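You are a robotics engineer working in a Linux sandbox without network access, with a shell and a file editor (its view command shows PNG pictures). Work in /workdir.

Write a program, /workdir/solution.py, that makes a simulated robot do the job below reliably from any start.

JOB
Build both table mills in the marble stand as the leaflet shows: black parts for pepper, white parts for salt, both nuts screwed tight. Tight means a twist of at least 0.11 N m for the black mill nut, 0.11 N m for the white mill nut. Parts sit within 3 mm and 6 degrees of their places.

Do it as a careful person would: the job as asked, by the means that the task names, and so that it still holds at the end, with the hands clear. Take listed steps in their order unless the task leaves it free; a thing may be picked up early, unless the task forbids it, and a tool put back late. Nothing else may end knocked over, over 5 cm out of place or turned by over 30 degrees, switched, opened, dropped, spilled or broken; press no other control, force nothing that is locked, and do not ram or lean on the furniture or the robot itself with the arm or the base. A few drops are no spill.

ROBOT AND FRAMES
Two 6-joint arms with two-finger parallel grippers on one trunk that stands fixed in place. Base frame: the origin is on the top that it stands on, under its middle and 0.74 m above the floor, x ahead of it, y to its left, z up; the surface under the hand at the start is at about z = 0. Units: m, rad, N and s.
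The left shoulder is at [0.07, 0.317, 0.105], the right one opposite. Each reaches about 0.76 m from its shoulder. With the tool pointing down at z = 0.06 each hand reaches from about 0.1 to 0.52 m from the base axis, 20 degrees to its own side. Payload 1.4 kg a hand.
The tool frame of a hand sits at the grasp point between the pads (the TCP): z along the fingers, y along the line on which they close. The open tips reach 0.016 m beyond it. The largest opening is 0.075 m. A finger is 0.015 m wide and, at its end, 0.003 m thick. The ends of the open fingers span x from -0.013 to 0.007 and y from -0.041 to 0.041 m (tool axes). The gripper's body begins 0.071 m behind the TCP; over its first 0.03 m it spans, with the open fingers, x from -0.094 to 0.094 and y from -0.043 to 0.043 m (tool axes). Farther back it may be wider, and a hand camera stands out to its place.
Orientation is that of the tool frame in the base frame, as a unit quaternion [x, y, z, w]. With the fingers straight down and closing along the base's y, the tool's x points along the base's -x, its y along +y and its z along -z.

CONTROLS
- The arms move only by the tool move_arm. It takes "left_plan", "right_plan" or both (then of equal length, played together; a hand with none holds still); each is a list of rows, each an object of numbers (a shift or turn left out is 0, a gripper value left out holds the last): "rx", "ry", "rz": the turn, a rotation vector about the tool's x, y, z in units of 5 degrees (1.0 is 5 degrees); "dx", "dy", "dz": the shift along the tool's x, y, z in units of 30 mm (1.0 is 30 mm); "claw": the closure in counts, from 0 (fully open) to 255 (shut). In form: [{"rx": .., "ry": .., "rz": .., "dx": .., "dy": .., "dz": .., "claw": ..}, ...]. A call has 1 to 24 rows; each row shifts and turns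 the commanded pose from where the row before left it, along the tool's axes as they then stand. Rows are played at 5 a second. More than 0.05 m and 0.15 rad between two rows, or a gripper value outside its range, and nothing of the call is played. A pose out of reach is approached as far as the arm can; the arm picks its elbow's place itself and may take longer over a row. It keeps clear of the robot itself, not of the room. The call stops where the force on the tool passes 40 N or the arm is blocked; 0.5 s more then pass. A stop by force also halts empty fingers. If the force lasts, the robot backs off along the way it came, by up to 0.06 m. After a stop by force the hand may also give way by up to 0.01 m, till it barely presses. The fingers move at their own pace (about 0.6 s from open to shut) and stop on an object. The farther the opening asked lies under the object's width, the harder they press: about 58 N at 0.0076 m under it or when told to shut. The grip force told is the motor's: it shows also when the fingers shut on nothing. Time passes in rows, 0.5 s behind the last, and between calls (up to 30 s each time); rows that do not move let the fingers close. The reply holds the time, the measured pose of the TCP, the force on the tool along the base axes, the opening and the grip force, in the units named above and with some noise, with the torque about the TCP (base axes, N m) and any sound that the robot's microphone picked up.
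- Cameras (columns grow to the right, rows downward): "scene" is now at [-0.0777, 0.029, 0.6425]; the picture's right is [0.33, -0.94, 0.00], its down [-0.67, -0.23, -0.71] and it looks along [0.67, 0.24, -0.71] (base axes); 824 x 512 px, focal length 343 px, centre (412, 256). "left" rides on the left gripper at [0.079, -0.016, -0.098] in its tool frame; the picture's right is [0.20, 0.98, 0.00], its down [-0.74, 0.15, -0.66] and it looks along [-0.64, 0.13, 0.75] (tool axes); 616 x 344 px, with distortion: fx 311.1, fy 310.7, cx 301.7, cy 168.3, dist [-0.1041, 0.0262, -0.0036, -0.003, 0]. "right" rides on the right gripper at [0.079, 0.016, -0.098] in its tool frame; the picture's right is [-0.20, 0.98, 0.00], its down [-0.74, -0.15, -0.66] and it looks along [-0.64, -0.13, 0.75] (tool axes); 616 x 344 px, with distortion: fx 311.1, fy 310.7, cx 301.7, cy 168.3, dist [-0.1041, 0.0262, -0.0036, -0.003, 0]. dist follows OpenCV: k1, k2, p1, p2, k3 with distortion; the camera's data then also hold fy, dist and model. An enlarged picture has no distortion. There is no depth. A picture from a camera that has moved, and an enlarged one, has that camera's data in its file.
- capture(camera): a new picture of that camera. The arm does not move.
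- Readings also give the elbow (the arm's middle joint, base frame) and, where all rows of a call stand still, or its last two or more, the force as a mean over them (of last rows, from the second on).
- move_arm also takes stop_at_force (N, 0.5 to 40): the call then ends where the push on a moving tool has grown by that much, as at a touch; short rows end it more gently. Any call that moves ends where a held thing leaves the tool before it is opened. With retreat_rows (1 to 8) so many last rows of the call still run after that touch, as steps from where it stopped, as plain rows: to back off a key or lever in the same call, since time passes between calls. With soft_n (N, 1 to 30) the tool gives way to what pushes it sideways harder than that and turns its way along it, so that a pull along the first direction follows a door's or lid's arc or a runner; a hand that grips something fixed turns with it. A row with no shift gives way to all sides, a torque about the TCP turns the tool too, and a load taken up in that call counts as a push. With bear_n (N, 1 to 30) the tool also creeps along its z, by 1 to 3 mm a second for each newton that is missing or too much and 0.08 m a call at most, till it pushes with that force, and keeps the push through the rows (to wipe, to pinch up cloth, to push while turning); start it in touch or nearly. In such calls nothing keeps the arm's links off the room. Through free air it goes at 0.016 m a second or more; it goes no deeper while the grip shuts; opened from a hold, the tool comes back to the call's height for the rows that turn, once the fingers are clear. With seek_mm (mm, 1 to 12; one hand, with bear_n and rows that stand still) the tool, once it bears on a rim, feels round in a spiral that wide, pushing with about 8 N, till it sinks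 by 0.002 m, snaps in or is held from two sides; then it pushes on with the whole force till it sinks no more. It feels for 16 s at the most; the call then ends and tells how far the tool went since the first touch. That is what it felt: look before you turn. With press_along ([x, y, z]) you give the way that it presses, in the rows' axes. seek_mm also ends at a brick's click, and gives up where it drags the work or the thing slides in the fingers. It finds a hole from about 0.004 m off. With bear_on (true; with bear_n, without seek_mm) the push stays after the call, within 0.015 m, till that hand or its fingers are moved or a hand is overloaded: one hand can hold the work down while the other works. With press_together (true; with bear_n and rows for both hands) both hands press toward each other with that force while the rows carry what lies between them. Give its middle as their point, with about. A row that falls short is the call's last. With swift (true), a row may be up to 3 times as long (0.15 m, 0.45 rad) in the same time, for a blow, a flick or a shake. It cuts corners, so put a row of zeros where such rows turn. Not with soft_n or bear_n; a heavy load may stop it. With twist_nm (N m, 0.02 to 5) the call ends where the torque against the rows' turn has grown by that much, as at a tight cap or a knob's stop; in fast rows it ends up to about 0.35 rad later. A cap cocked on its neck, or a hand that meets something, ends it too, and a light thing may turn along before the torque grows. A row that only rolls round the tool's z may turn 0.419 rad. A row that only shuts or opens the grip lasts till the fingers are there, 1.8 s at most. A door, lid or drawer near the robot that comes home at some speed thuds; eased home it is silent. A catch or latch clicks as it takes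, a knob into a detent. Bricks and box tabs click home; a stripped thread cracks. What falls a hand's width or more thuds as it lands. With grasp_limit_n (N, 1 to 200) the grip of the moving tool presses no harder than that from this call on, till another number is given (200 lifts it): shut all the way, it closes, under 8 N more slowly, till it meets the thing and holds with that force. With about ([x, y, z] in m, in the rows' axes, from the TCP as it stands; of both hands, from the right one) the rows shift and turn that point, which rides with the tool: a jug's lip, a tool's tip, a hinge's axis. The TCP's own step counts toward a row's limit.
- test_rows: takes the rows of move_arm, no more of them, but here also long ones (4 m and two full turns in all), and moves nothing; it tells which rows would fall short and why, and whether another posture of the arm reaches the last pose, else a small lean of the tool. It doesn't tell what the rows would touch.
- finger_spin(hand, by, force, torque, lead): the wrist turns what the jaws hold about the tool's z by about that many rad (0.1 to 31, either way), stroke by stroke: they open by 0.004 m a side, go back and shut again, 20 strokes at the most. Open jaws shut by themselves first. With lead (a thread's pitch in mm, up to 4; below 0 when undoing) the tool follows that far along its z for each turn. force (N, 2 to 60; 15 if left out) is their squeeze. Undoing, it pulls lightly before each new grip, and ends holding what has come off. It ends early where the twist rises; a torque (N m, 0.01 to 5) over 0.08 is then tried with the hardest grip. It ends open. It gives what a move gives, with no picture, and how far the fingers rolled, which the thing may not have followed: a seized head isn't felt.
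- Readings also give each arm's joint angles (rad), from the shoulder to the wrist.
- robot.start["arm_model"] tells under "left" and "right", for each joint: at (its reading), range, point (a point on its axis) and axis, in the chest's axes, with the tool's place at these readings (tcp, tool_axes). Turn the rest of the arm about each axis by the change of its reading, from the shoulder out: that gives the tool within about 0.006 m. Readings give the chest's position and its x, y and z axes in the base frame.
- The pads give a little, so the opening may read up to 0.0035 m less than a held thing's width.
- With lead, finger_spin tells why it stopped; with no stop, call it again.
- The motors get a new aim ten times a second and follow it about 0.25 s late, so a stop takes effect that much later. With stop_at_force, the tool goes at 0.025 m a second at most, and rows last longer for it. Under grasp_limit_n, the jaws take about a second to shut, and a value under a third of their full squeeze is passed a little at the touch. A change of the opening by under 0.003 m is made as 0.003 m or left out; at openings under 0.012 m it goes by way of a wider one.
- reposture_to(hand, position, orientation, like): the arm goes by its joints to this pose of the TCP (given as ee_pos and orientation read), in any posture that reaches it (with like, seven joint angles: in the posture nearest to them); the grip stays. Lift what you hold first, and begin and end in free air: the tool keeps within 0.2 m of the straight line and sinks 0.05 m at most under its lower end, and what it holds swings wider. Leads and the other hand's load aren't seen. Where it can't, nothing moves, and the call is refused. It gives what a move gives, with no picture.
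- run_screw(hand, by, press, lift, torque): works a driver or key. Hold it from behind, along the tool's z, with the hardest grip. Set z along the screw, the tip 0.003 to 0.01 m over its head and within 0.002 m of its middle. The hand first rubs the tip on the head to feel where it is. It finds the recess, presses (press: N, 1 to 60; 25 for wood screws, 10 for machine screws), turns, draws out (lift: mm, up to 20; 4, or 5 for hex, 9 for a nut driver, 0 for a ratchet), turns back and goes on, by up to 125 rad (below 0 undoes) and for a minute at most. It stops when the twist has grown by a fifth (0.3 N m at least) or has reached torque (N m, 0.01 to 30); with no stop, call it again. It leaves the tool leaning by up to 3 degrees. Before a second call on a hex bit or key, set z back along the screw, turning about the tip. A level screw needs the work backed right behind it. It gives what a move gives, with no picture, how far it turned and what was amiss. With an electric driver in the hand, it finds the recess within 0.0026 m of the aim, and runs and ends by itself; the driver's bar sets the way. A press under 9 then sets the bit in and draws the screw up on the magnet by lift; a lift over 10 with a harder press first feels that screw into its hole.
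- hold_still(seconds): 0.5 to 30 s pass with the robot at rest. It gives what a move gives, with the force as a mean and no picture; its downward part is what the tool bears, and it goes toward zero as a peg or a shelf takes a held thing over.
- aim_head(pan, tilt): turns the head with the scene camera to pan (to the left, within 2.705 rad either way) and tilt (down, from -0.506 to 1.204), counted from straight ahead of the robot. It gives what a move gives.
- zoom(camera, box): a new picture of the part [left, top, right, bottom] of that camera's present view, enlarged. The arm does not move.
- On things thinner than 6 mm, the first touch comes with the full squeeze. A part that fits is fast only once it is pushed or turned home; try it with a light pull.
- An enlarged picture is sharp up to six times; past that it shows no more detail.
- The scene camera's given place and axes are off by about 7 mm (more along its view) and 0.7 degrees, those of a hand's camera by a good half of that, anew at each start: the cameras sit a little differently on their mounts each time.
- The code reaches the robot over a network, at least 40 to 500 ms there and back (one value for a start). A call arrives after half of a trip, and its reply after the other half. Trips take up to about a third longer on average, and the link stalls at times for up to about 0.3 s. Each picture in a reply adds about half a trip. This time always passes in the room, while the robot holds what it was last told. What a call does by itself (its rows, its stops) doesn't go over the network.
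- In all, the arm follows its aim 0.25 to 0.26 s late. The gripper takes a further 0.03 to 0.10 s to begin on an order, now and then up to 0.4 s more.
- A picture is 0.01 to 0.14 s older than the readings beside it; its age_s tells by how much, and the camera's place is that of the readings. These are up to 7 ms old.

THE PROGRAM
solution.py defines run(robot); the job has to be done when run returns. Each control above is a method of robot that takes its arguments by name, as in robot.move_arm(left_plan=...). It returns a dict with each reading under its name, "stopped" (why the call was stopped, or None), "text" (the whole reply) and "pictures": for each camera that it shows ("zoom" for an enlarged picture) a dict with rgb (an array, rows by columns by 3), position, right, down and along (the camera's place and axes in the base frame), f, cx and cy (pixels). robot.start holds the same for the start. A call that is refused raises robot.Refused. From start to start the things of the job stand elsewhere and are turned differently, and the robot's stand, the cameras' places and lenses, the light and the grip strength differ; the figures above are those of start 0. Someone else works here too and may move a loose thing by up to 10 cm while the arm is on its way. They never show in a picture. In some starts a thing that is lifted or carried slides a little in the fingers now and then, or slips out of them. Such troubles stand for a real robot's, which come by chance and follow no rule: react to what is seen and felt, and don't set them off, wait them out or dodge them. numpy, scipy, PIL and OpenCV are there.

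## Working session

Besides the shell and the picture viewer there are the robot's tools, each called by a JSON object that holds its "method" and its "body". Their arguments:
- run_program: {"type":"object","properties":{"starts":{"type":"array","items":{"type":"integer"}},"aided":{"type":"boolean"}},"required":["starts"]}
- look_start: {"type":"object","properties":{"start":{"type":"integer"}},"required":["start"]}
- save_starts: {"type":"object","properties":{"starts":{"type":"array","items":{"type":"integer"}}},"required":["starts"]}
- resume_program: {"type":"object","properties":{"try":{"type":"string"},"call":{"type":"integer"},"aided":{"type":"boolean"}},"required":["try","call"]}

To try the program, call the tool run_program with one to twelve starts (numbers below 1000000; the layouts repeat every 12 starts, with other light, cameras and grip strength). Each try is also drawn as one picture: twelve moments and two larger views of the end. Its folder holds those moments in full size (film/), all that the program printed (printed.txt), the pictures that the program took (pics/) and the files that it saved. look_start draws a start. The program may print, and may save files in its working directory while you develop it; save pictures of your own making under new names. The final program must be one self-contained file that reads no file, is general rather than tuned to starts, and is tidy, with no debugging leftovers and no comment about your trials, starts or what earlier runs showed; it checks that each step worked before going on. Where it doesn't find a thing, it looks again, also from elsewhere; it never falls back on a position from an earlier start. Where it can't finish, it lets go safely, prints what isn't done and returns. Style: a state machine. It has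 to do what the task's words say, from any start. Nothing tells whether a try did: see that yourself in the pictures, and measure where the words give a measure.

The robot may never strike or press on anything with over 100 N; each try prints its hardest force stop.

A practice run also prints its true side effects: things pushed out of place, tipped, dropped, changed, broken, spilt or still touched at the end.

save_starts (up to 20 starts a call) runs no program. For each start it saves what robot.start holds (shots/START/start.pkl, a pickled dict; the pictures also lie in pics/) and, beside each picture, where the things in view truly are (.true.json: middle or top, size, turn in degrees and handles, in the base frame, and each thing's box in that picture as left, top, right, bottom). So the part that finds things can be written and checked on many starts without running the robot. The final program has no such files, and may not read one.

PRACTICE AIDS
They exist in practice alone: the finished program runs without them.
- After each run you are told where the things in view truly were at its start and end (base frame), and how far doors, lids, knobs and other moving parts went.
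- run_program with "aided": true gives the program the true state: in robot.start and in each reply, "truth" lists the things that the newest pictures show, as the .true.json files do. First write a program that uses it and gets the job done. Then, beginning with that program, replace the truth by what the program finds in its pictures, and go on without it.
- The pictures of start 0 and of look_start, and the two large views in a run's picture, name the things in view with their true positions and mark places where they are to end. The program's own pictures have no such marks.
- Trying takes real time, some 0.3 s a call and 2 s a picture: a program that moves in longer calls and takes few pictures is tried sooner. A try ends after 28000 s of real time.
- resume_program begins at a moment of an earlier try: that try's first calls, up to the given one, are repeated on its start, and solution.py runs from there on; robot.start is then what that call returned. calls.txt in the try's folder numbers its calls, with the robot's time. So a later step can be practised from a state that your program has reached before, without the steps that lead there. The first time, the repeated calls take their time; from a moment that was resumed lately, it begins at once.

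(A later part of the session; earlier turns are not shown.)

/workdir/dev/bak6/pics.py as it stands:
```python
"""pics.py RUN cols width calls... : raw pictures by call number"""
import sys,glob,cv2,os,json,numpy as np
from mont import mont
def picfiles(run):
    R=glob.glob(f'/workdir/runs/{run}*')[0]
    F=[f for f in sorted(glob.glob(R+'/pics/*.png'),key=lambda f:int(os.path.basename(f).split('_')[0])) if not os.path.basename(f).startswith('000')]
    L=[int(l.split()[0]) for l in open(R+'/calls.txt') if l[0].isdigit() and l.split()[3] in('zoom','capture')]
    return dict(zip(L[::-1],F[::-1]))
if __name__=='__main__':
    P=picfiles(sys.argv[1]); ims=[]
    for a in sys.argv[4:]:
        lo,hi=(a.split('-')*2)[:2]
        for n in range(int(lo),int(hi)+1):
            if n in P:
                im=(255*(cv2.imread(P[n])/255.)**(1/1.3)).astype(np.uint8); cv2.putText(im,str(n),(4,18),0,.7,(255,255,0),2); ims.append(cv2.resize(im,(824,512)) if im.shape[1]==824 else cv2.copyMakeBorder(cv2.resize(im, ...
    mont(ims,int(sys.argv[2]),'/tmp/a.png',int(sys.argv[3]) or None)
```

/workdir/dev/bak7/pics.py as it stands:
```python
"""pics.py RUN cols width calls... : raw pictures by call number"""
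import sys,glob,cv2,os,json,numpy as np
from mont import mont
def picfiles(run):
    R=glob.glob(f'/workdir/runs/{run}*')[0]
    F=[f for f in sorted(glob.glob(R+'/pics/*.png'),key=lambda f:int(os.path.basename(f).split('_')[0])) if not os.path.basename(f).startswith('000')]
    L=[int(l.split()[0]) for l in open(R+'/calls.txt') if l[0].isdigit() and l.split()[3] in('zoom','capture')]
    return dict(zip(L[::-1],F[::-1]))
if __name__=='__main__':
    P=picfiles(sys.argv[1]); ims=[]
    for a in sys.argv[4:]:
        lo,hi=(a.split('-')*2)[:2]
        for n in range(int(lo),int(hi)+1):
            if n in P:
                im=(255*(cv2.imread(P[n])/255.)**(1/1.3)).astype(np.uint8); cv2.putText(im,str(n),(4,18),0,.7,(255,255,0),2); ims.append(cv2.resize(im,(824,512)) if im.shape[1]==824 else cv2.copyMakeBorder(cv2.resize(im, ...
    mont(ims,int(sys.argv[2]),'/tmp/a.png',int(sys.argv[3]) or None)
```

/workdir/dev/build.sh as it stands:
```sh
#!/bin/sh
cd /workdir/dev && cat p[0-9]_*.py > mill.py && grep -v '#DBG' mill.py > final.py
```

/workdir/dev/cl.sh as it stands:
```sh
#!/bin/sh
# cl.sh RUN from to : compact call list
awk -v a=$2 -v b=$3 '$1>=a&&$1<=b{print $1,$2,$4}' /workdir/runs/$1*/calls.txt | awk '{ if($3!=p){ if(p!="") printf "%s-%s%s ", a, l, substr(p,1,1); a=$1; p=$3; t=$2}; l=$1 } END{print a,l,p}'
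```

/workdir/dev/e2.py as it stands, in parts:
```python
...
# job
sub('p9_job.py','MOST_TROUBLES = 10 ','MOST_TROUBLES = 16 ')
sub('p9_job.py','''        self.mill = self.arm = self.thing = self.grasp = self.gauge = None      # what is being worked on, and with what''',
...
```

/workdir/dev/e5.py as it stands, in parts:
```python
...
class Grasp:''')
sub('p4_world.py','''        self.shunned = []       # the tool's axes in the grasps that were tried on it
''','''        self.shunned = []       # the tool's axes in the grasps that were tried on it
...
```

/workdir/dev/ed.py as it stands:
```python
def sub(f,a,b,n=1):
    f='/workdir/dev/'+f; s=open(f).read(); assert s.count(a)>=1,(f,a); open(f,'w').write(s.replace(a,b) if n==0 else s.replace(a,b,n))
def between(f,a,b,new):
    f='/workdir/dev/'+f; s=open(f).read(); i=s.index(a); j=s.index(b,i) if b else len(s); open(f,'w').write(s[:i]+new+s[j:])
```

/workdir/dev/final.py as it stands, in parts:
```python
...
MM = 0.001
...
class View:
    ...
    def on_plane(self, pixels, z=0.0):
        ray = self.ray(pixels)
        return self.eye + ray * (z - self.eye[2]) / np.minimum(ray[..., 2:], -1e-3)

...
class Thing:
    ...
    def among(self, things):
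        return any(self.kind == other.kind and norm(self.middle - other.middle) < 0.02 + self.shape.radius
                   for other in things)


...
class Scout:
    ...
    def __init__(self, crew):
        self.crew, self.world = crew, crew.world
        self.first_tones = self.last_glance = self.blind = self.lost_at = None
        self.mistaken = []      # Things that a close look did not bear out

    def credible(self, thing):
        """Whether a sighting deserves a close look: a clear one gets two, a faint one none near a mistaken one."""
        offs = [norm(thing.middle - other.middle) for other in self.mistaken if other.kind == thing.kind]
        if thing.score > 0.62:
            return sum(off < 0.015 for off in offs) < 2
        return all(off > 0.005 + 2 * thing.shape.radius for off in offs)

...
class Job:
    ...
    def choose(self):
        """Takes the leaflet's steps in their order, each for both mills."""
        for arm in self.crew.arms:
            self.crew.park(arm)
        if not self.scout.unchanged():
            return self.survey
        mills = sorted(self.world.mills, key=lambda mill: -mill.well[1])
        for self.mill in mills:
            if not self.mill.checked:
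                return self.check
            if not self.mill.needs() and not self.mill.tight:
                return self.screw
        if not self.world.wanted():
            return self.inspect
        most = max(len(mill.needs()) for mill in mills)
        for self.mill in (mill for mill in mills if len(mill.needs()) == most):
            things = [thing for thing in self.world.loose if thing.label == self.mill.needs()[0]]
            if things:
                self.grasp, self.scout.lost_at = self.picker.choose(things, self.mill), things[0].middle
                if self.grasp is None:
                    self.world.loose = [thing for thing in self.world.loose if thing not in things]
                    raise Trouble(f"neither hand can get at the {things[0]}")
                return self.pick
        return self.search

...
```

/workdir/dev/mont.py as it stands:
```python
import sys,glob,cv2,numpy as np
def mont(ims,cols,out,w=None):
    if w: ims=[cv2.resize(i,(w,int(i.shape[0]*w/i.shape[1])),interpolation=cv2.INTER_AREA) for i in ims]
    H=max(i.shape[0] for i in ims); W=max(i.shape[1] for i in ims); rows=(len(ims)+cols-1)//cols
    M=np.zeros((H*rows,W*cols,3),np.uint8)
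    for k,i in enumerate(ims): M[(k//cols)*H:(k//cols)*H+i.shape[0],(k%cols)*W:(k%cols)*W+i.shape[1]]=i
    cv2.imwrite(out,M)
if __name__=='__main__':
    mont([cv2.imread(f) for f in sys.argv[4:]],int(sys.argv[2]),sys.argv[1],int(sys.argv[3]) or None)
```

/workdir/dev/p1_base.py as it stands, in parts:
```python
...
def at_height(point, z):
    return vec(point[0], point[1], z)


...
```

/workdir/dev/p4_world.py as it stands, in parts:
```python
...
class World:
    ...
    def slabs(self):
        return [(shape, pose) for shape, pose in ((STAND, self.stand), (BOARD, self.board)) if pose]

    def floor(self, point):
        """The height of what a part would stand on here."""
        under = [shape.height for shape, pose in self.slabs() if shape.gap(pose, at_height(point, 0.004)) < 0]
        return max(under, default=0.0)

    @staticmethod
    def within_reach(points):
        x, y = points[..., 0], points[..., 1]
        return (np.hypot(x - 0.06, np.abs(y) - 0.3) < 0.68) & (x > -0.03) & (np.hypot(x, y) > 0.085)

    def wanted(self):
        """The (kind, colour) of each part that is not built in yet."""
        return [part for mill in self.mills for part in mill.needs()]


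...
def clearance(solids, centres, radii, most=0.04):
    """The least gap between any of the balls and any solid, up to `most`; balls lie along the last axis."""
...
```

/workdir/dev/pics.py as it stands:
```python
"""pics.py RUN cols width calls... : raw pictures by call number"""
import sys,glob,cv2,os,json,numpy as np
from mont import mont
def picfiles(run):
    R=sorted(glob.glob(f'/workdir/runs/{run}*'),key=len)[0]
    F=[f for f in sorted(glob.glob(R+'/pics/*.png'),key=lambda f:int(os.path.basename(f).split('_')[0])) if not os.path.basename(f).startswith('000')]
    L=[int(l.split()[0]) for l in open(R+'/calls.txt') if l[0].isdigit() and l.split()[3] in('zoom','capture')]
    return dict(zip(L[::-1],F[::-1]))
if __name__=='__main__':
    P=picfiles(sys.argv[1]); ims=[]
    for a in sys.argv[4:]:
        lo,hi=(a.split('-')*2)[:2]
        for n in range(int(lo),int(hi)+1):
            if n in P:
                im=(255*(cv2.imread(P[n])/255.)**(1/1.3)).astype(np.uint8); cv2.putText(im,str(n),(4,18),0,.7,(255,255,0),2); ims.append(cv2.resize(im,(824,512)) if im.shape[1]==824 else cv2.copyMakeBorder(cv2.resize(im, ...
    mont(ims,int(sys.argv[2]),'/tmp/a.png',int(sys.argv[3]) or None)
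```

```bash
cd /workdir/dev; python pics.py 046_start110 8 240 210-262; sed -n 209,470p p5_survey.py
```

```text
class Spot:
    """A round patch in a top view that may be a part."""

    KINDS = {19: ("jar", "crown"), 9: ("ring", "cone", "nut"), 4: ("spring",)}      # by the patch's size in cells

    def __init__(self, top, cell, size, floor, promise):
        self.top, self.cell, self.size, self.floor, self.promise = top, cell, size, floor, promise
        self.index, self.offers = (int(cell[1]), int(cell[0])), []

    @property
    def best(self):
        return max(self.offers, key=lambda thing: thing.score)

    def guesses(self, kind, lying):
        shape = SHAPES[kind]
        marks = {"jar": (0.092, 0.045), "crown": (0.05, 0.025)}.get(kind, (0.6 * shape.height,))
        for (axis, height), mark in itertools.product(stances(kind, lying), marks):
            point = self.top.on_plane(self.cell, self.floor + height + axis[2] * (mark - shape.height / 2))
            yield Pose.along(point - axis * mark, axis)

    def try_out(self, survey, kinds, lying):
        """Fits these kinds of part here."""
        camera, screens, slack = survey.camera, survey.screens, survey.slack
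        reach = {4: 0.025, 9: 0.04, 19: 0.1}[self.size]
        guesses = [(kind, guess) for kind in self.KINDS[self.size] if kind in kinds
                   for guess in self.guesses(kind, lying)]
        view = guesses and camera.look(self.top.on_plane(self.cell, self.floor + 0.5 * reach), reach)
        for kind, guess in guesses:
            spread = lopsided(guess.p - view.eye, 0.001 + 0.2 * slack, 0.002 + 0.0006 * self.size)
            fit = Fit(view, SHAPES[kind], guess, spread, vec(0.05, 0.05, 0.2) if lying else slack, screens)
            self.offers.append(survey.vetted(self.judge(kind, fit.run(1 if lying else 2), survey.colours(kind))))

    def judge(self, kind, fit, colours):
        """Weighs a fit by its edges and by whether the part's body differs from the wood."""
        back = [fit.pose.on_axis(t * fit.shape.height) + UP * fit.shape.radius / 2 for t in np.linspace(0.1, 0.9, 9)]
        mirrors = kind in STEEL and fit.pose.axis[2] < 0.7      # a steel face that is not turned up looks like the wood
        fill = self.top.sample(self.top.foreign, self.top.project(back if mirrors else fit.skin())).mean()
        fill /= 0.25 if kind in STEEL else 0.55
        thing = Thing(kind, colour_of(fit, colours), fit.pose, fit.score * min(1.0, fill) * min(1.0, fit.share / 0.6))
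        self.set_down(thing)
        thing.score -= 0.0 if thing.upright else 0.05
        return thing

    def set_down(self, thing):
        """Moves a part along the line of sight till it rests squarely on the floor."""
        thing.rest_at(self.top.on_plane(self.top.project(thing.middle), self.floor + thing.rest_height))


class Filling(Spot):
    """A speckled patch in a top view that may be the filling of a jar."""

    SHIFTS = np.stack(grid(*[np.arange(-36.0, 37.0, 3.0)] * 2), axis=1)

    def __init__(self, top, cell, floor, speckle):
        super().__init__(top, cell, 19, floor, 1.6)
        self.speckle = np.minimum(speckle / np.median(top.sample(speckle, cell + self.SHIFTS / 4)), 1)

    def laid(self, angle, pitch):
        """How well the filling of a jar with this axis covers the patch, at best, and that jar's pose."""
        top, axis = self.top, level(angle) * np.cos(pitch) + UP * np.sin(pitch)
        centre = top.on_plane(self.cell, self.floor + 0.028 + 0.04 * abs(pitch))
        side = unit(np.cross(axis, top.eye - centre))
        arc = [0.023 * (np.cross(side, axis) * np.cos(t) + side * np.sin(t)) for t in (-0.8, 0, 0.8)]
        lengths = np.linspace(-0.034, 0.034, 6)
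        inside = [axis * z + point for z in lengths for point in arc]
        outside = [axis * z + side * way for z in lengths for way in (-0.034, 0.034)]
        outside += [point - axis * 0.055 for point in arc] * 2
        inside, outside = (top.sample(self.speckle, top.project(centre + points) + self.SHIFTS[:, None])
                           for points in (inside, outside))
        match = inside.mean(axis=1) - 0.6 * outside.mean(axis=1)
        centre = top.on_plane(self.cell + self.SHIFTS[match.argmax()], centre[2])
        return match.max(), Pose.along(centre - axis * 0.045, axis)

    def propped(self, pose, slabs):
        """A fallen jar's pose, drawn along the line of sight till it is out of what it lies on."""
        shifts = unit(self.top.eye - pose.p) * np.arange(0, 0.05, 0.003)[:, None]
        bodies = pose.point(filling(JAR_BODY)[:, :3]) + shifts[:, None]
        out = (clearance(slabs, bodies, 0.0) > 0) & (bodies[..., 2].min(axis=1) > 0)
        return pose.shifted(shifts[np.argmax(out)])

    def try_out(self, survey, kinds, lying):
        """Fits a jar that stands, lies level or is propped up at either end."""
        view, slabs = survey.camera.look(self.top.on_plane(self.cell, self.floor + 0.045), 0.12), survey.world.slabs()
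        guesses = [(0.6, Pose(self.top.on_plane(self.cell, self.floor + z) - UP * z), 0.013)
                   for z in (0.04, 0.065, 0.09)]
        for pitch in (0.0, 0.3, -0.3):
            laid = sorted((self.laid(angle, pitch) for angle in np.arange(0, 2 * np.pi, np.pi / 36)),
                          key=lambda pair: -pair[0])
            guesses += [(match - 0.3 * abs(pitch), self.propped(guess, slabs), 0.005) for match, guess in laid[:16]]
        for match, guess, doubt in guesses:
            spread = lopsided(guess.p - view.eye, 0.003 + 0.2 * survey.slack, doubt)
            tilt = 0.08 if guess.axis[2] < 0.7 else survey.slack
            fit = Fit(view, SHAPES["jar"], guess, spread, tilt, survey.screens).run(1)
            score = (fit.score + 0.5 * (match - 0.6)) * min(1.0, fit.share / 0.5)
            thing = Thing("jar", colour_of(fit, survey.colours("jar")), fit.pose, score)
            if thing.upright:
                self.set_down(thing)
            else:
                thing.pose = self.propped(thing.pose, slabs)
            self.offers.append(survey.vetted(thing))


class Survey:
    """Finds the loose parts in a camera's top view. `slack` (rad) tells how truly that camera is placed."""

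    SURE, LIKELY = 0.72, 0.57

    def __init__(self, camera, top, world, screens, slack, credible):
        self.camera, self.top, self.world, self.slack, self.credible = camera, top, world, slack, credible
        self.screens = world.furniture() + screens
        self.hidden = top.shadow(self.screens) | ~top.seen
        self.other_job = ((ndimage.distance_transform_edt(~opened(top.red, disc(4))) < 10)
                          | (ndimage.distance_transform_edt(~opened(top.red, disc(25))) < 110)) & top.red.any()
        self.things, self.known = [], []

    def colours(self, kind):
        """The colours in which this kind of part has yet to be found."""
        return [colour for other, colour in less(self.world.wanted(), self.things + self.known) if other == kind]

    def vetted(self, thing):
        thing.score *= not thing.among(self.things + self.known) and self.credible(thing)
        return thing

    def free(self):
        known = [(thing.shape, thing.pose) for thing in self.things] + self.world.pegs()
        return ~(self.hidden | self.top.shadow(known, 2))

    def covers(self, points):
        """Whether a small part at each of these points would have shown in full."""
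        unseen = cv2.dilate(np.uint8(~self.free()), disc(18))
        return self.top.sample(np.float32(unseen), self.top.project(points)) < 0.5

    def shows(self, thing):
        """Whether something unexplained lies about where this part was."""
        odd = cv2.dilate(cv2.GaussianBlur(np.float32(self.top.foreign * self.free()), (0, 0), 3), disc(15))
        return self.top.sample(odd, self.top.project(thing.middle[None]))[0] > 0.35

    def spots(self, size):
        """The round patches of this size that have wood around them and that nothing explains yet."""
        top, free = self.top, self.free()
        odd = top.foreign * free
        crowd = np.float32(top.foreign > 0.3) * (0.5 + 0.5 * np.float32(free))
        roundness = top.blobs(odd, size)
        peaks = roundness == cv2.dilate(roundness, np.ones((3 * size,) * 2))
        peaks &= roundness > (0.05 if size < 9 else 0.11)
        around, spots = np.array(circle(0, 0, 0, 1))[:, :2], []
        for row, column in zip(*np.nonzero(peaks & free & ~self.other_job)):
            cell = vec(column, row)
            filled = np.mean([top.sample(odd, cell + around * size * reach) for reach in (0.4, 0.8, 1.2)])
            alone = 1 - np.mean(top.sample(crowd, cell + around * (2.3 * size + 6)))
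            if filled > 0.5 and alone > (0.7 if size < 9 else 0.4) and self.world.within_reach(top.on_plane(cell)):
                spots.append(Spot(top, cell, size, self.world.floor(top.on_plane(cell, 0.015)), alone + filled))
        return sorted(spots, key=lambda spot: -spot.promise)[:16]

    def fillings(self):
        """The broad speckled patches that nothing explains yet."""
        speckle = self.top.speckle()
        broad = cv2.GaussianBlur(cv2.erode(speckle * (self.free() & ~self.other_job), disc(9)), (0, 0), 8)
        rows, columns = np.nonzero((broad == cv2.dilate(broad, np.ones((81, 81)))) & (broad > 0.4))
        cells = np.c_[columns, rows][np.argsort(-broad[rows, columns])].astype(float)
        return [Filling(self.top, cell, self.world.floor(self.top.on_plane(cell, 0.04)), speckle)
                for cell in cells[self.world.within_reach(self.top.on_plane(cells))][:4]]

    def run(self, wanted, least=LIKELY):
        """Looks for the `wanted` parts: standing ones first, from large to small, then lying ones."""
        doubtful = []
        for size, kinds in Spot.KINDS.items():
            for spot in self.spots(size):
                if any(kind in kinds for kind, _ in less(wanted, self.things)) and self.free()[spot.index]:
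                    spot.try_out(self, kinds, False)
                    if spot.best.score > self.SURE:
                        self.things.append(spot.best)
                    else:
                        doubtful.append(spot)
        lacking = [kind for kind, _ in less(wanted, self.things)]
        doubtful += self.fillings() if "jar" in lacking else []
        doubtful = [spot for spot in doubtful if self.free()[spot.index]]
        for spot in doubtful:
            spot.try_out(self, lacking, True)
        offers = [(spot, thing) for spot in doubtful for thing in spot.offers
                  if thing.score > max(least, spot.best.score - 0.08)]
        for spot, thing in sorted(offers, key=lambda offer: -offer[1].score - 0.3 * offer[0].promise):
            needed = thing.label in less(wanted, self.things) and not thing.among(self.things)
            if needed and norm(thing.middle - self.world.stand.p) < 0.7 and self.free()[spot.index]:
                self.things.append(thing)
        return self.things

    def run_on_changes(self, wanted, earlier):
        """Looks again at what differs from `earlier` tones; this shows parts on the stand and against other things."""
        again = copy.copy(self)
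        again.top = copy.copy(self.top)
        change = np.clip((norm(self.top.tones() - earlier) - 0.25) / 0.35, 0, 1)
        again.top.foreign = self.top.foreign * change
        tall = [solid for solid in self.screens if solid[0].corners[:, 2].max() > 0.03 and solid not in self.world.room]
        again.hidden = self.top.shadow(tall) | (cv2.GaussianBlur(change, (0, 0), 4) < 0.15)
        again.run(wanted, 0.42)

    def clutter(self, known):
        """Blocks that enclose whatever else is on the table; what is broad may also be tall."""
        explained = self.top.shadow(self.screens + [(thing.shape, thing.pose) for thing in known], 12)
        rest = opened((self.top.foreign > 0.5) & self.free() & ~explained, disc(5))
        broad = opened(rest, disc(36))
        return [prism(outline[::3], height) for mask, height in ((rest, 0.035), (broad, 0.21))
                for outline in self.top.patches(mask, 150) if self.world.within_reach(outline).any()]
```

View /tmp/a.png

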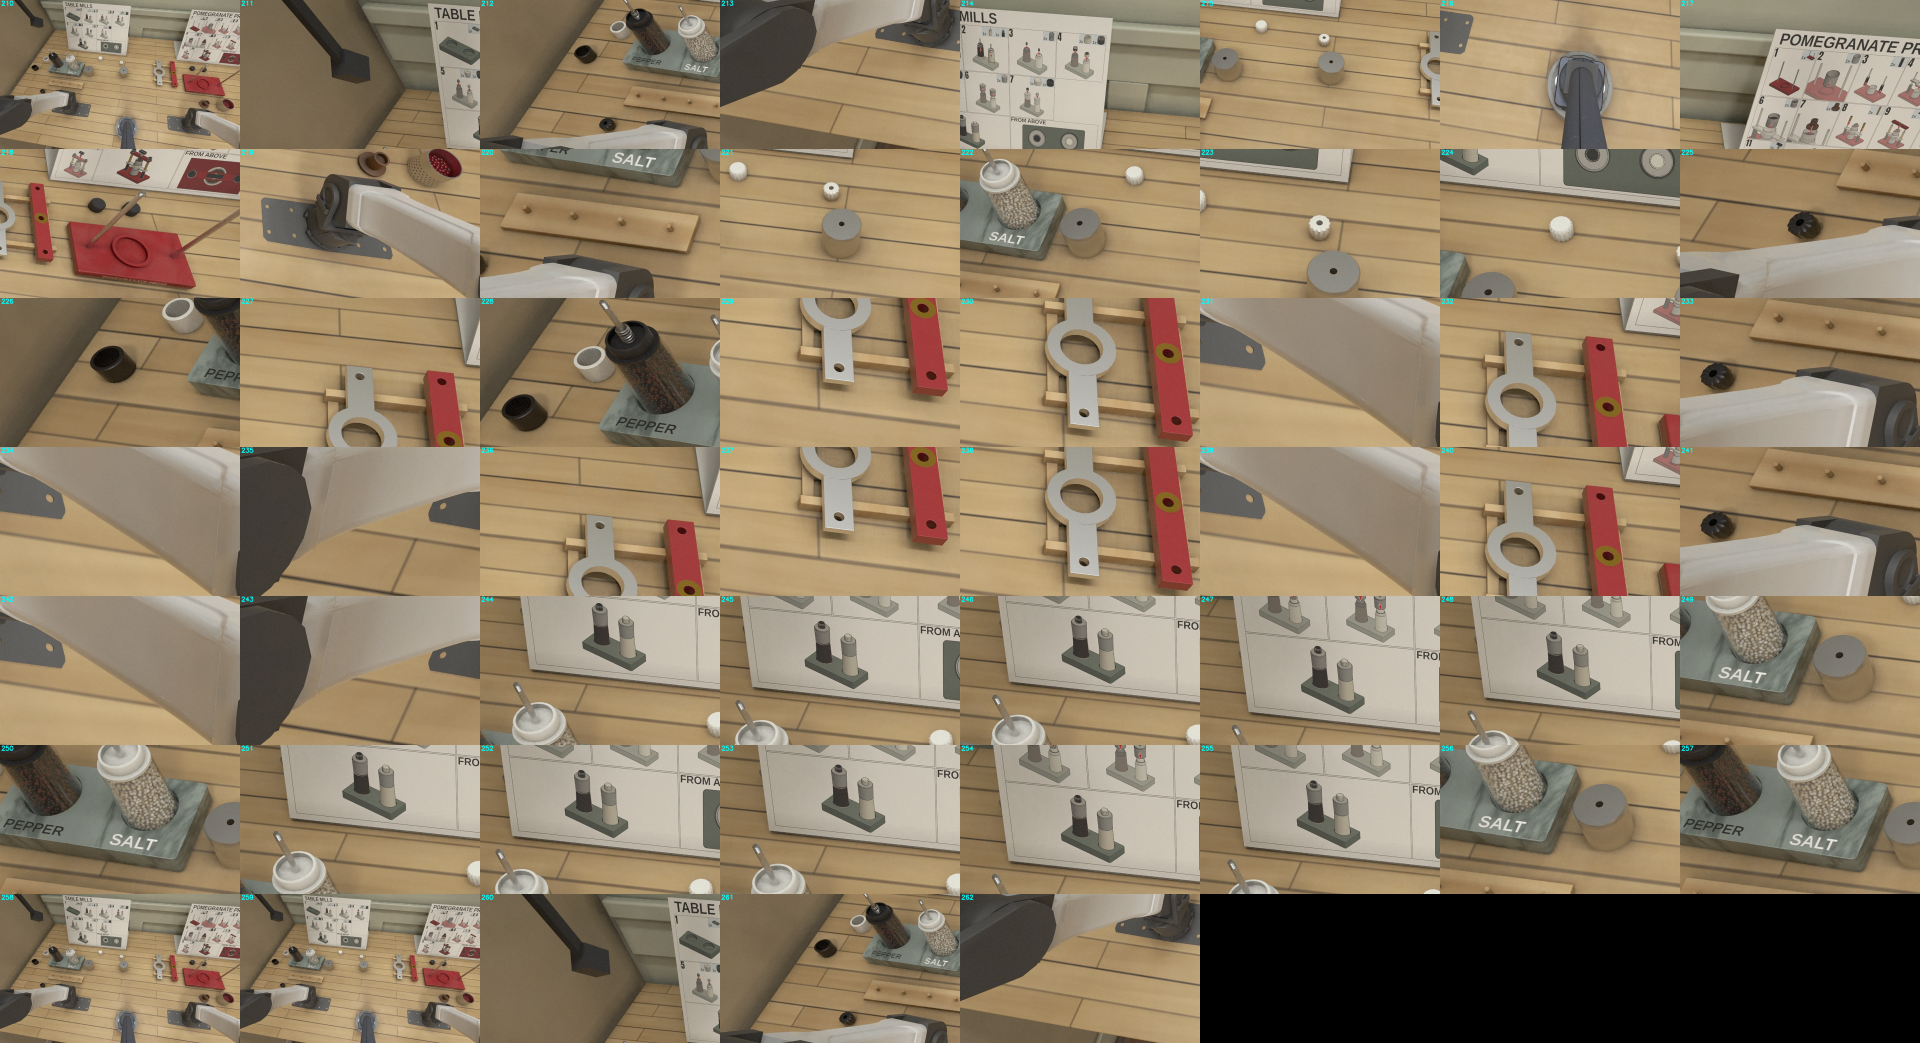

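```bash
cd /workdir/dev; cat > /tmp/e.py <<'E'
from ed import *
sub('p4_world.py','''    @staticmethod
    def within_reach(points):
        x, y = points[..., 0], points[..., 1]
        return (np.hypot(x - 0.06, np.abs(y) - 0.3) < 0.68) & (x > -0.03) & (np.hypot(x, y) > 0.085)
''','''    @staticmethod
    def within_reach(points):
        x, y = points[..., 0], points[..., 1]
        return (np.hypot(x - 0.06, np.abs(y) - 0.3) < 0.68) & (x > -0.03) & (np.hypot(x, y) > 0.085)

    def admits(self, point, doubt):
        """Whether a part may be here: within reach, and not deeper than `doubt` in a wall or a leaflet."""
        return self.within_reach(point) and clearance(self.room, at_height(point, 0.02)[None], 0.0) > -doubt
''')
E
grep -n "def gap" -A12 p2_vision.py | head -70; grep -n "def at_height" -A3 p1_base.py; grep -n "^class Block" -A30 p2_vision.py; grep -n "within_reach" p*.py
```

```text
134:    def gap(self, pose, points):
135-        """How far the points lie outside."""
136-        local = pose.local(points)
137-        r, z0, z1 = np.transpose(self.drums) * MM
138-        out, z = norm(local[..., None, :2]) - r, local[..., 2:]
139-        over = np.maximum(z0 - z, z - z1)
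140-        return (np.hypot(np.maximum(out, 0), np.maximum(over, 0)) + np.minimum(np.maximum(out, over), 0)).min(axis=-1)
141-
142-    def hides(self, pose, points, eye):
143-        """Which of the points this solid hides from the eye."""
144-        start = pose.local(points)
145-        ray = unit(pose.local(eye) - start)
146-        flat = np.maximum(norm(ray[:, :2]), 1e-3)
--
208:    def gap(self, pose, points):
209-        """How far the points lie outside, at the least."""
210-        return (pose.local(points) @ self.planes[:, :3].T + self.planes[:, 3]).max(axis=-1)
211-
212-    def hides(self, pose, points, eye):
213-        start = pose.local(points)
214-        outside = start @ self.planes[:, :3].T + self.planes[:, 3] + 0.2 * MM
215-        closing = (pose.local(eye) - start) @ self.planes[:, :3].T
216-        crossing = -outside / np.where(np.abs(closing) < 1e-12, 1e-12, closing)
217-        enters = np.where(closing < 0, crossing, 0.0).max(axis=1)
218-        leaves = np.where(closing >= 0, crossing, 1.0).min(axis=1)
219-        return enters < leaves
220-
--
241:    def gap(self, pose, points):
242-        return (cdist(pose.local(points), self.centres) - self.radii).min(axis=1)
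243-
244-    @staticmethod
245-    def cover(centres, radii, points, eye):
246-        ray, toward = eye - points, centres - points[:, None]
247-        share = np.clip(np.sum(toward * ray[:, None], axis=-1) / np.sum(ray * ray, axis=-1)[:, None], 0, 1)
248-        return (norm(toward - share[..., None] * ray[:, None]) < radii).any(axis=1)
249-
250-    def hides(self, pose, points, eye):
251-        return self.cover(self.centres, self.radii, pose.local(points), pose.local(eye))
252-
253-
58:def at_height(point, z):
59-    return vec(point[0], point[1], z)
60-
61-
192:class Block:
193-    """A convex solid, given by its corners, with `lines` (corners, weight) that show as edges; all in mm."""
194-
195-    def __init__(self, corners, lines=()):
196-        self.corners = np.array(corners, float) * MM
197-        self.hulls = self.corners[None]
198-        self.lines = [(np.array(line, float) * MM, weight) for line, weight in lines]
199-        self.planes = np.unique(ConvexHull(self.corners).equations.round(6), axis=0)
200-        self.radius, self.height = norm(self.corners[:, :2]).max(), self.corners[:, 2].max()
201-
202-    @staticmethod
203-    def slab(length, width, height, lines=()):
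204-        ring = [(x * length / 2, y * width / 2) for x, y in ((-1, -1), (1, -1), (1, 1), (-1, 1), (-1, -1))]
205-        top, foot = ([(x, y, z) for x, y in ring] for z in (height, 0))
206-        return Block(top + foot, [(top, 1.0), (foot, 0.3), *lines])
207-
208-    def gap(self, pose, points):
209-        """How far the points lie outside, at the least."""
210-        return (pose.local(points) @ self.planes[:, :3].T + self.planes[:, 3]).max(axis=-1)
211-
212-    def hides(self, pose, points, eye):
213-        start = pose.local(points)
214-        outside = start @ self.planes[:, :3].T + self.planes[:, 3] + 0.2 * MM
215-        closing = (pose.local(eye) - start) @ self.planes[:, :3].T
216-        crossing = -outside / np.where(np.abs(closing) < 1e-12, 1e-12, closing)
217-        enters = np.where(closing < 0, crossing, 0.0).max(axis=1)
218-        leaves = np.where(closing >= 0, crossing, 1.0).min(axis=1)
219-        return enters < leaves
220-
221-    def edges(self, pose, eye, spacing):
222-        lines = []
p4_world.py:147:    def within_reach(points):
p5_survey.py:359:            if filled > 0.5 and alone > (0.7 if size < 9 else 0.4) and self.world.within_reach(top.on_plane(cell)):
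p5_survey.py:370:                for cell in cells[self.world.within_reach(self.top.on_plane(cells))][:4]]
p5_survey.py:412:                for outline in self.top.patches(mask, 150) if self.world.within_reach(outline).any()]
p7_scout.py:50:        cells = cells[bare & world.within_reach(cells)]
```

```bash
cd /workdir/dev; cat > /tmp/e.py <<'E'
from ed import *
sub('p5_survey.py','''    def vetted(self, thing):
        thing.score *= not thing.among(self.things + self.known) and self.credible(thing)
        return thing
''','''    def admits(self, point):
        """Whether a part may be here: within reach, and not plainly inside a wall or a leaflet."""
        depth = -clearance(self.world.room, at_height(point, 0.03)[None], 0.0)
        return self.world.within_reach(point) and depth < 0.4 * self.slack

    def vetted(self, thing):
        thing.score *= self.admits(thing.middle) and self.credible(thing) and not thing.among(self.things + self.known)
        return thing
''')
sub('p5_survey.py','''            if filled > 0.5 and alone > (0.7 if size < 9 else 0.4) and self.world.within_reach(top.on_plane(cell)):
''','''            if filled > 0.5 and alone > (0.7 if size < 9 else 0.4) and self.admits(top.on_plane(cell, 3 * MM * size)):
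''')
sub('p9_job.py','''                    self.world.loose = [thing for thing in self.world.loose if thing not in things]
''','''                    self.world.loose = [thing for thing in self.world.loose if thing not in things]
                    self.scout.mistaken += things
''')
sub('p7_scout.py','''        self.mistaken = []      # Things that a close look did not bear out
''','''        self.mistaken = []      # Things that a close look did not bear out, or that no hand could get at
''')
E
PYTHONPATH=. python /tmp/e.py; sh build.sh; awk 'length>120' final.py; cat t8.py | head -40
```

```text
from emu import *
import sys
from dbg import kc
for s in map(int,sys.argv[1:]):
    t0=time.time(); r=Rob(s); L=Link(r); h=HeadCamera(L); w=World(); top=TopView(h,3)
    arms=[Arm(L,'left',1),Arm(L,'right',-1)]; B=[a.body(.85) for a in arms]
    w.room=find_room(top); find_stand(top,w,B)
    sv=Survey(h,top,w,B,.01,lambda t:True)
    w.board=find_board(top,h,sv.hidden)
    T=sv.run(w.wanted()); w.clutter=sv.clutter([])
    st=[o for o in truth(s) if 'marble' in o['name']][0]
    print(s,'stand',(w.stand.p[:2]-st['centre'][:2])*1000,'board',w.board and w.board.p,round(time.time()-t0,1),'lack',less(w.wanted(),T))
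    tr=[o for o in truth(s) if kc(o)]; txt=[]
    for t in T:
        o=min(tr,key=lambda o:norm(t.middle-o['centre'])); d=norm(t.middle-o['centre'])*1000
        ok=kc(o)==(t.kind,t.colour) and d<15 and abs(np.degrees(np.arccos(t.pose.axis[2]))-o['tilt'])<20
        txt.append(f"{t.kind[:2]}{t.colour[0]}{t.score:.2f}"+('' if ok else f'<<BAD {t.middle} {t.pose.axis} {d:.0f}>>'))
    print('    ',' '.join(txt))
```

```bash
cd /workdir/dev; (timeout 570 python t8.py 12 13 14 15 16 17 > /tmp/o1.txt 2>&1 &); timeout 570 python t8.py 18 19 20 21 22 23 > /tmp/o2.txt 2>&1; sleep 8; cat /tmp/o1.txt /tmp/o2.txt | cut -c1-220; sh cl.sh 046_start112 20 330; sh cl.sh 046_start114 140 260; sh cl.sh 046_start115 150 480
```

```text
18 stand [ 0.1 -0.1] board [ 0.3  0.2 -0. ] 9.9 lack []
     crs0.88 crs0.88 jaw0.88 jab0.77 nuw0.88 nub0.86 cow0.89 cob0.89 riw0.96 rib0.98 sps0.74 sps0.77
19 stand [0.5 0. ] board [ 0.2  0.1 -0. ] 10.8 lack []
     crs0.86 crs0.85 jaw0.88 jab0.76 nub0.80 cob0.87 cow0.80 nuw0.87 riw0.93 rib0.91 sps0.87 sps0.68
20 stand [-0.6 -0.3] board [ 0.2  0.2 -0. ] 13.9 lack []
     crs0.86 crs0.84 jaw0.91 jab0.79 nuw0.91 cow0.89 nub0.80 cob0.91 riw0.96 rib0.98 sps0.78 sps0.62
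21 stand [ 0.1 -0.1] board [ 0.2  0.3 -0. ] 11.3 lack [('ring', 'white')]
     crs0.86 crs0.80 jaw0.88 jab0.77 nub0.82 cow0.86 cob0.77 nuw0.93 rib0.91 sps0.79 sps0.86
22 stand [2.6 2.2] board [ 0.2  0.3 -0. ] 8.8 lack []
     crs0.80 crs0.83 jab0.83 jaw0.85 nuw0.87 cob0.90 nub0.83 cow0.87 rib0.90 riw0.95 sps0.74 sps0.74
23 stand [2.5 1.3] board [ 0.2  0.3 -0. ] 12.1 lack [('ring', 'white')]
     crs0.75 crs0.84 jaw0.87 jab0.76 nub0.85 cow0.86 cob0.87 rib0.98 nuw0.86 sps0.76 sps0.79
20-38z 39-39t 40-40m 41-42z 43-43t 44-44m 45-45z 46-46m 47-47z 48-48m 49-49z 50-51m 52-52z 53-53t 54-55m 56-62z 63-63m 64-66z 67-67m 68-70z 71-71m 72-74z 75-75m 76-78z 79-79m 80-82z 83-83m 84-86z 87-87m 88-90z 91-91m 92-94z 95-97m 98-99z 100-101m 102-102z 103-103t 104-104m 105-106z 107-107t 108-108m 109-109z 110-110m 111-111z 112-112m 113-113z 114-115m 116-116z 117-117m 118-118z 119-123m 124-147z 148-148t 149-149m 150-151z 152-152t 153-153m 154-154z 155-155m 156-156z 157-157m 158-158z 159-160m 161-161z 162-162t 163-164m 165-171z 172-172m 173-175z 176-176m 177-179z 180-180m 181-183z 184-184m 185-187z 188-188m 189-191z 192-192m 193-195z 196-196m 197-199z 200-200m 201-203z 204-204m 205-207z 208-208m 209-211z 212-212m 213-215z 216-216m 217-219z 220-220m 221-223z 224-224m 225-227z 228-228m 229-231z 232-232m 233-235z 236-236m 237-239z 240-240m 241-243z 244-244m 245-247z 248-248m 249-251z 252-252m 253-255z 256-256m 257-259z 260-260m 261-263z 264-264m 265-267z 268-268m 269-271z 272-272m 273-275z 276-276m 277-279z 280-280m 281-283z 284-284m 285-287z 288-288m 289-291z 292-292m 293-295z 296-296m 297-299z 300-300m 301-303z 304-304m 305-307z 308-308m 309-311z 312-312m 313-315z 316-316m 317-319z 320-320m 321-323z 324-324m 325-327z 328-328m 329 330 zoom
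140-140m 141-141z 142-142m 143-143z 144-145m 146-146z 147-147t 148-149m 150-158z 159-159m 160-162z 163-163m 164-166z 167-167m 168-170z 171-171m 172-174z 175-175m 176-178z 179-179m 180-182z 183-183m 184-186z 187-187m 188-190z 191-191m 192-194z 195-195m 196-198z 199-199m 200-202z 203-203m 204-206z 207-207m 208-210z 211-211m 212-214z 215-216m 217-237z 238-238t 239-240m 241-246z 247-247m 248-250z 251-251m 252-254z 255-255m 256-258z 259-259m 260 260 zoom
150-151z 152-152m 153-155z 156-156m 157-159z 160-160m 161-163z 164-166m 167-168z 169-170m 171-171z 172-172t 173-173m 174-175z 176-176t 177-177m 178-178z 179-179m 180-180z 181-181m 182-182z 183-184m 185-185z 186-186t 187-188m 189-195z 196-196m 197-199z 200-200m 201-203z 204-204m 205-207z 208-208m 209-211z 212-214m 215-216z 217-218m 219-219z 220-220m 221-221t 222-222m 223-224z 225-225t 226-226m 227-227z 228-228m 229-229z 230-230m 231-231z 232-232m 233-233z 234-234m 235-235z 236-237m 238-238z 239-239t 240-241m 242-247z 248-248m 249-251z 252-252m 253-255z 256-256m 257-259z 260-260m 261-263z 264-264m 265-267z 268-268m 269-271z 272-272m 273-275z 276-276m 277-279z 280-280m 281-284z 285-286m 287-306z 307-308m 309-309z 310-315m 316-338z 339-339t 340-340m 341-342z 343-343t 344-344m 345-345z 346-346m 347-347z 348-348m 349-349z 350-350m 351-351z 352-352m 353-353z 354-355m 356-357z 358-358t 359-362m 363-400z 401-401t 402-402m 403-404z 405-405t 406-406m 407-407z 408-408m 409-409z 410-410m 411-411z 412-412m 413-413z 414-414m 415-415z 416-417m 418-418z 419-419t 420-421m 422-427z 428-428m 429-431z 432-432m 433-435z 436-436m 437-439z 440-440m 441-443z 444-446m 447-448z 449-450m 451-451z 452-452m 453-453t 454-454m 455-456z 457-457t 458-458m 459-459z 460-460m 461-461z 462-462m 463-463z 464-464m 465-465z 466-466m 467-467z 468-469m 470-470z 471-472m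 473-473z 474-478m 479 480 zoom
```

```bash
cd /workdir/dev; cat /tmp/o1.txt | cut -c1-200; python pics.py 046_start112 3 640 169-171 181-183 193-195 213-215 277-279
```

```text
(no output)
```

View /tmp/a.png

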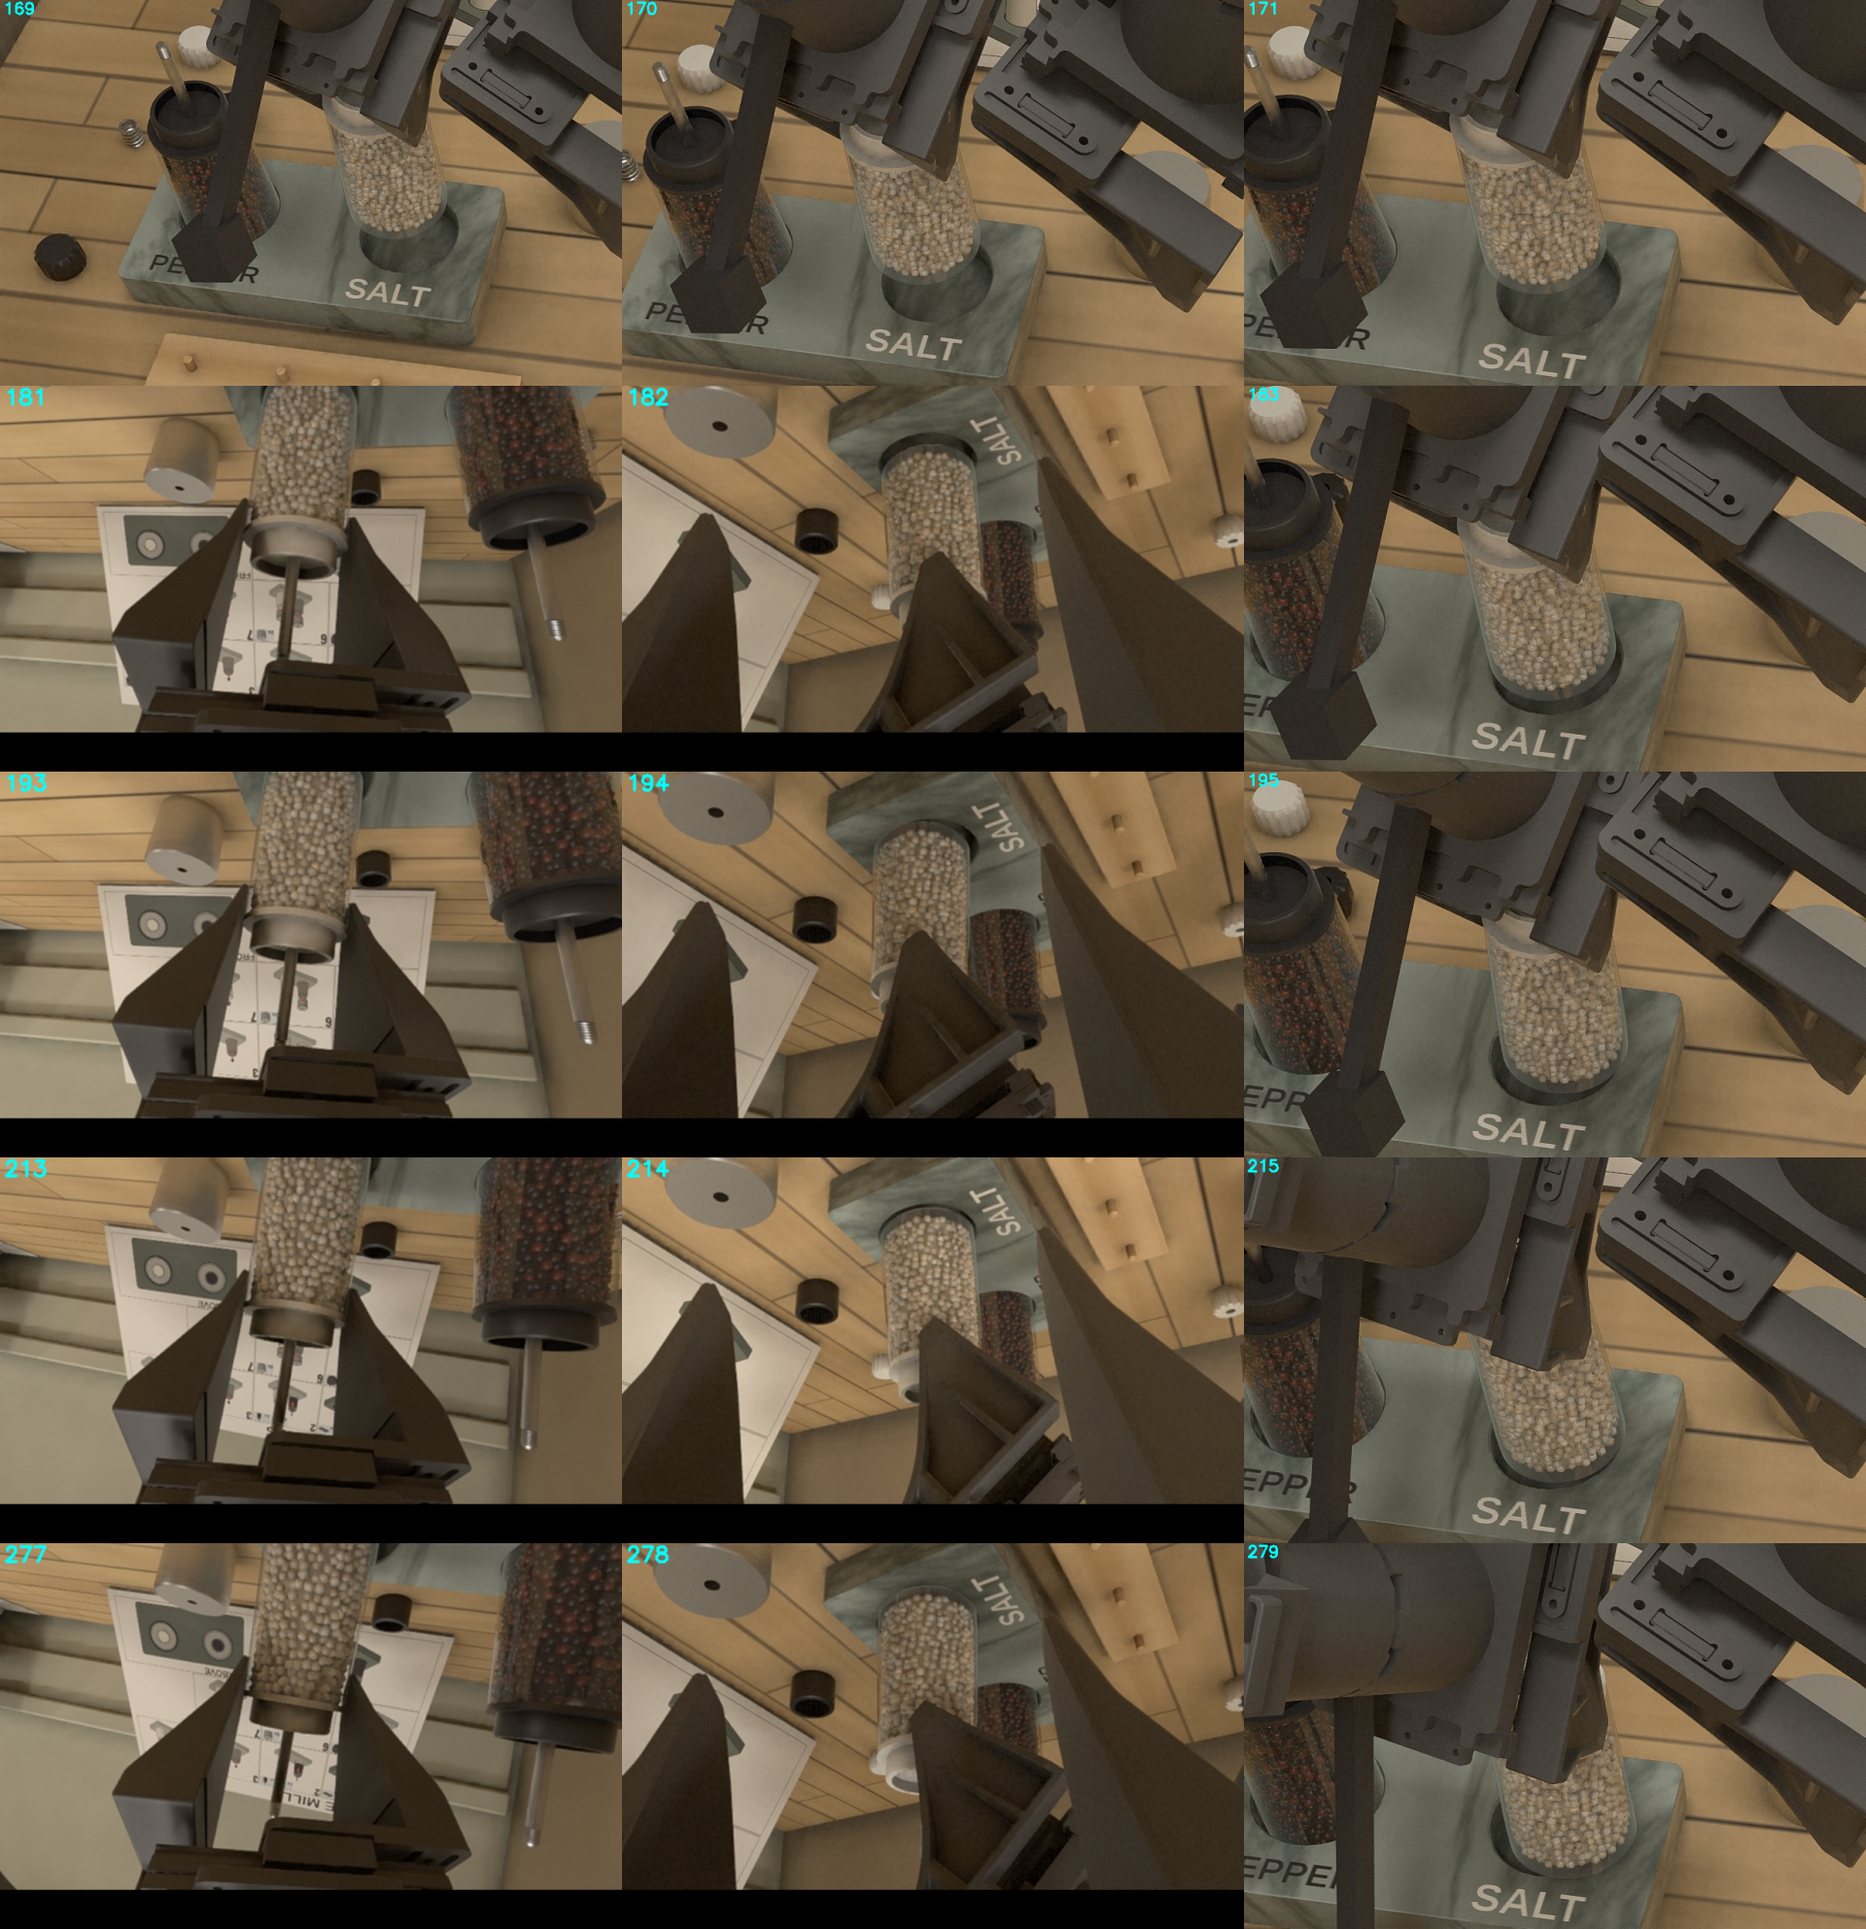

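```bash
cd /workdir/dev; cat /tmp/o1.txt | cut -c1-200; python pics.py 046_start114 4 480 157-158 165-166 173-174 177-178 181-182 185-186 189-190 193-194 201-202 213-214; cp /tmp/a.png /tmp/b.png;  python pics.py 046_start115 4 480 246-247 250-251 258-259 262-263 266-267 270-271 274-275 278-279 282-284
```

```text
12 stand [3.  1.9] board [0.2 0.3 0. ] 26.1 lack []
     crs0.79 jaw0.87 crs0.74 cob0.87 cow0.89 nuw0.94 nub0.86 riw0.95 rib0.94 sps0.74 jab0.72 sps0.68
13 stand [3.2 3.1] board [0.2 0.4 0. ] 9.7 lack []
     crs0.84 crs0.82 jab0.85 jaw0.89 cow0.84 cob0.75 nuw0.89 nub0.81 riw0.91 rib0.92 sps0.73 sps0.75
14 stand [1.6 1.1] board [ 0.2  0.4 -0. ] 27.2 lack [('nut', 'black'), ('spring', 'steel')]
     crs0.81 crs0.82 jaw0.91 nuw0.92 cow0.80 riw0.97 cob0.76 rib0.94 sps0.89 jab0.67
15 stand [1.2 0.6] board [ 0.2  0.3 -0. ] 10.1 lack []
     crs0.80 crs0.86 jaw0.88 jab0.75 nuw0.92 cob0.89 nub0.83 cow0.94 rib0.95 riw0.94 sps0.89 sps0.69
16 stand [0.4 0.6] board [ 0.2  0.2 -0. ] 10.2 lack []
     crs0.82 crs0.81 jab0.86 jaw0.86 nub0.83 cob0.87 cow0.89 nuw0.89 rib0.95 riw0.95 sps0.73 sps0.71
17 stand [0.9 0.4] board [ 0.2  0.3 -0. ] 11.4 lack []
     crs0.81 crs0.80 jaw0.88 jab0.76 nub0.78 nuw0.86 cow0.84 cob0.86 riw0.90 rib0.88 sps0.78 sps0.73
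```

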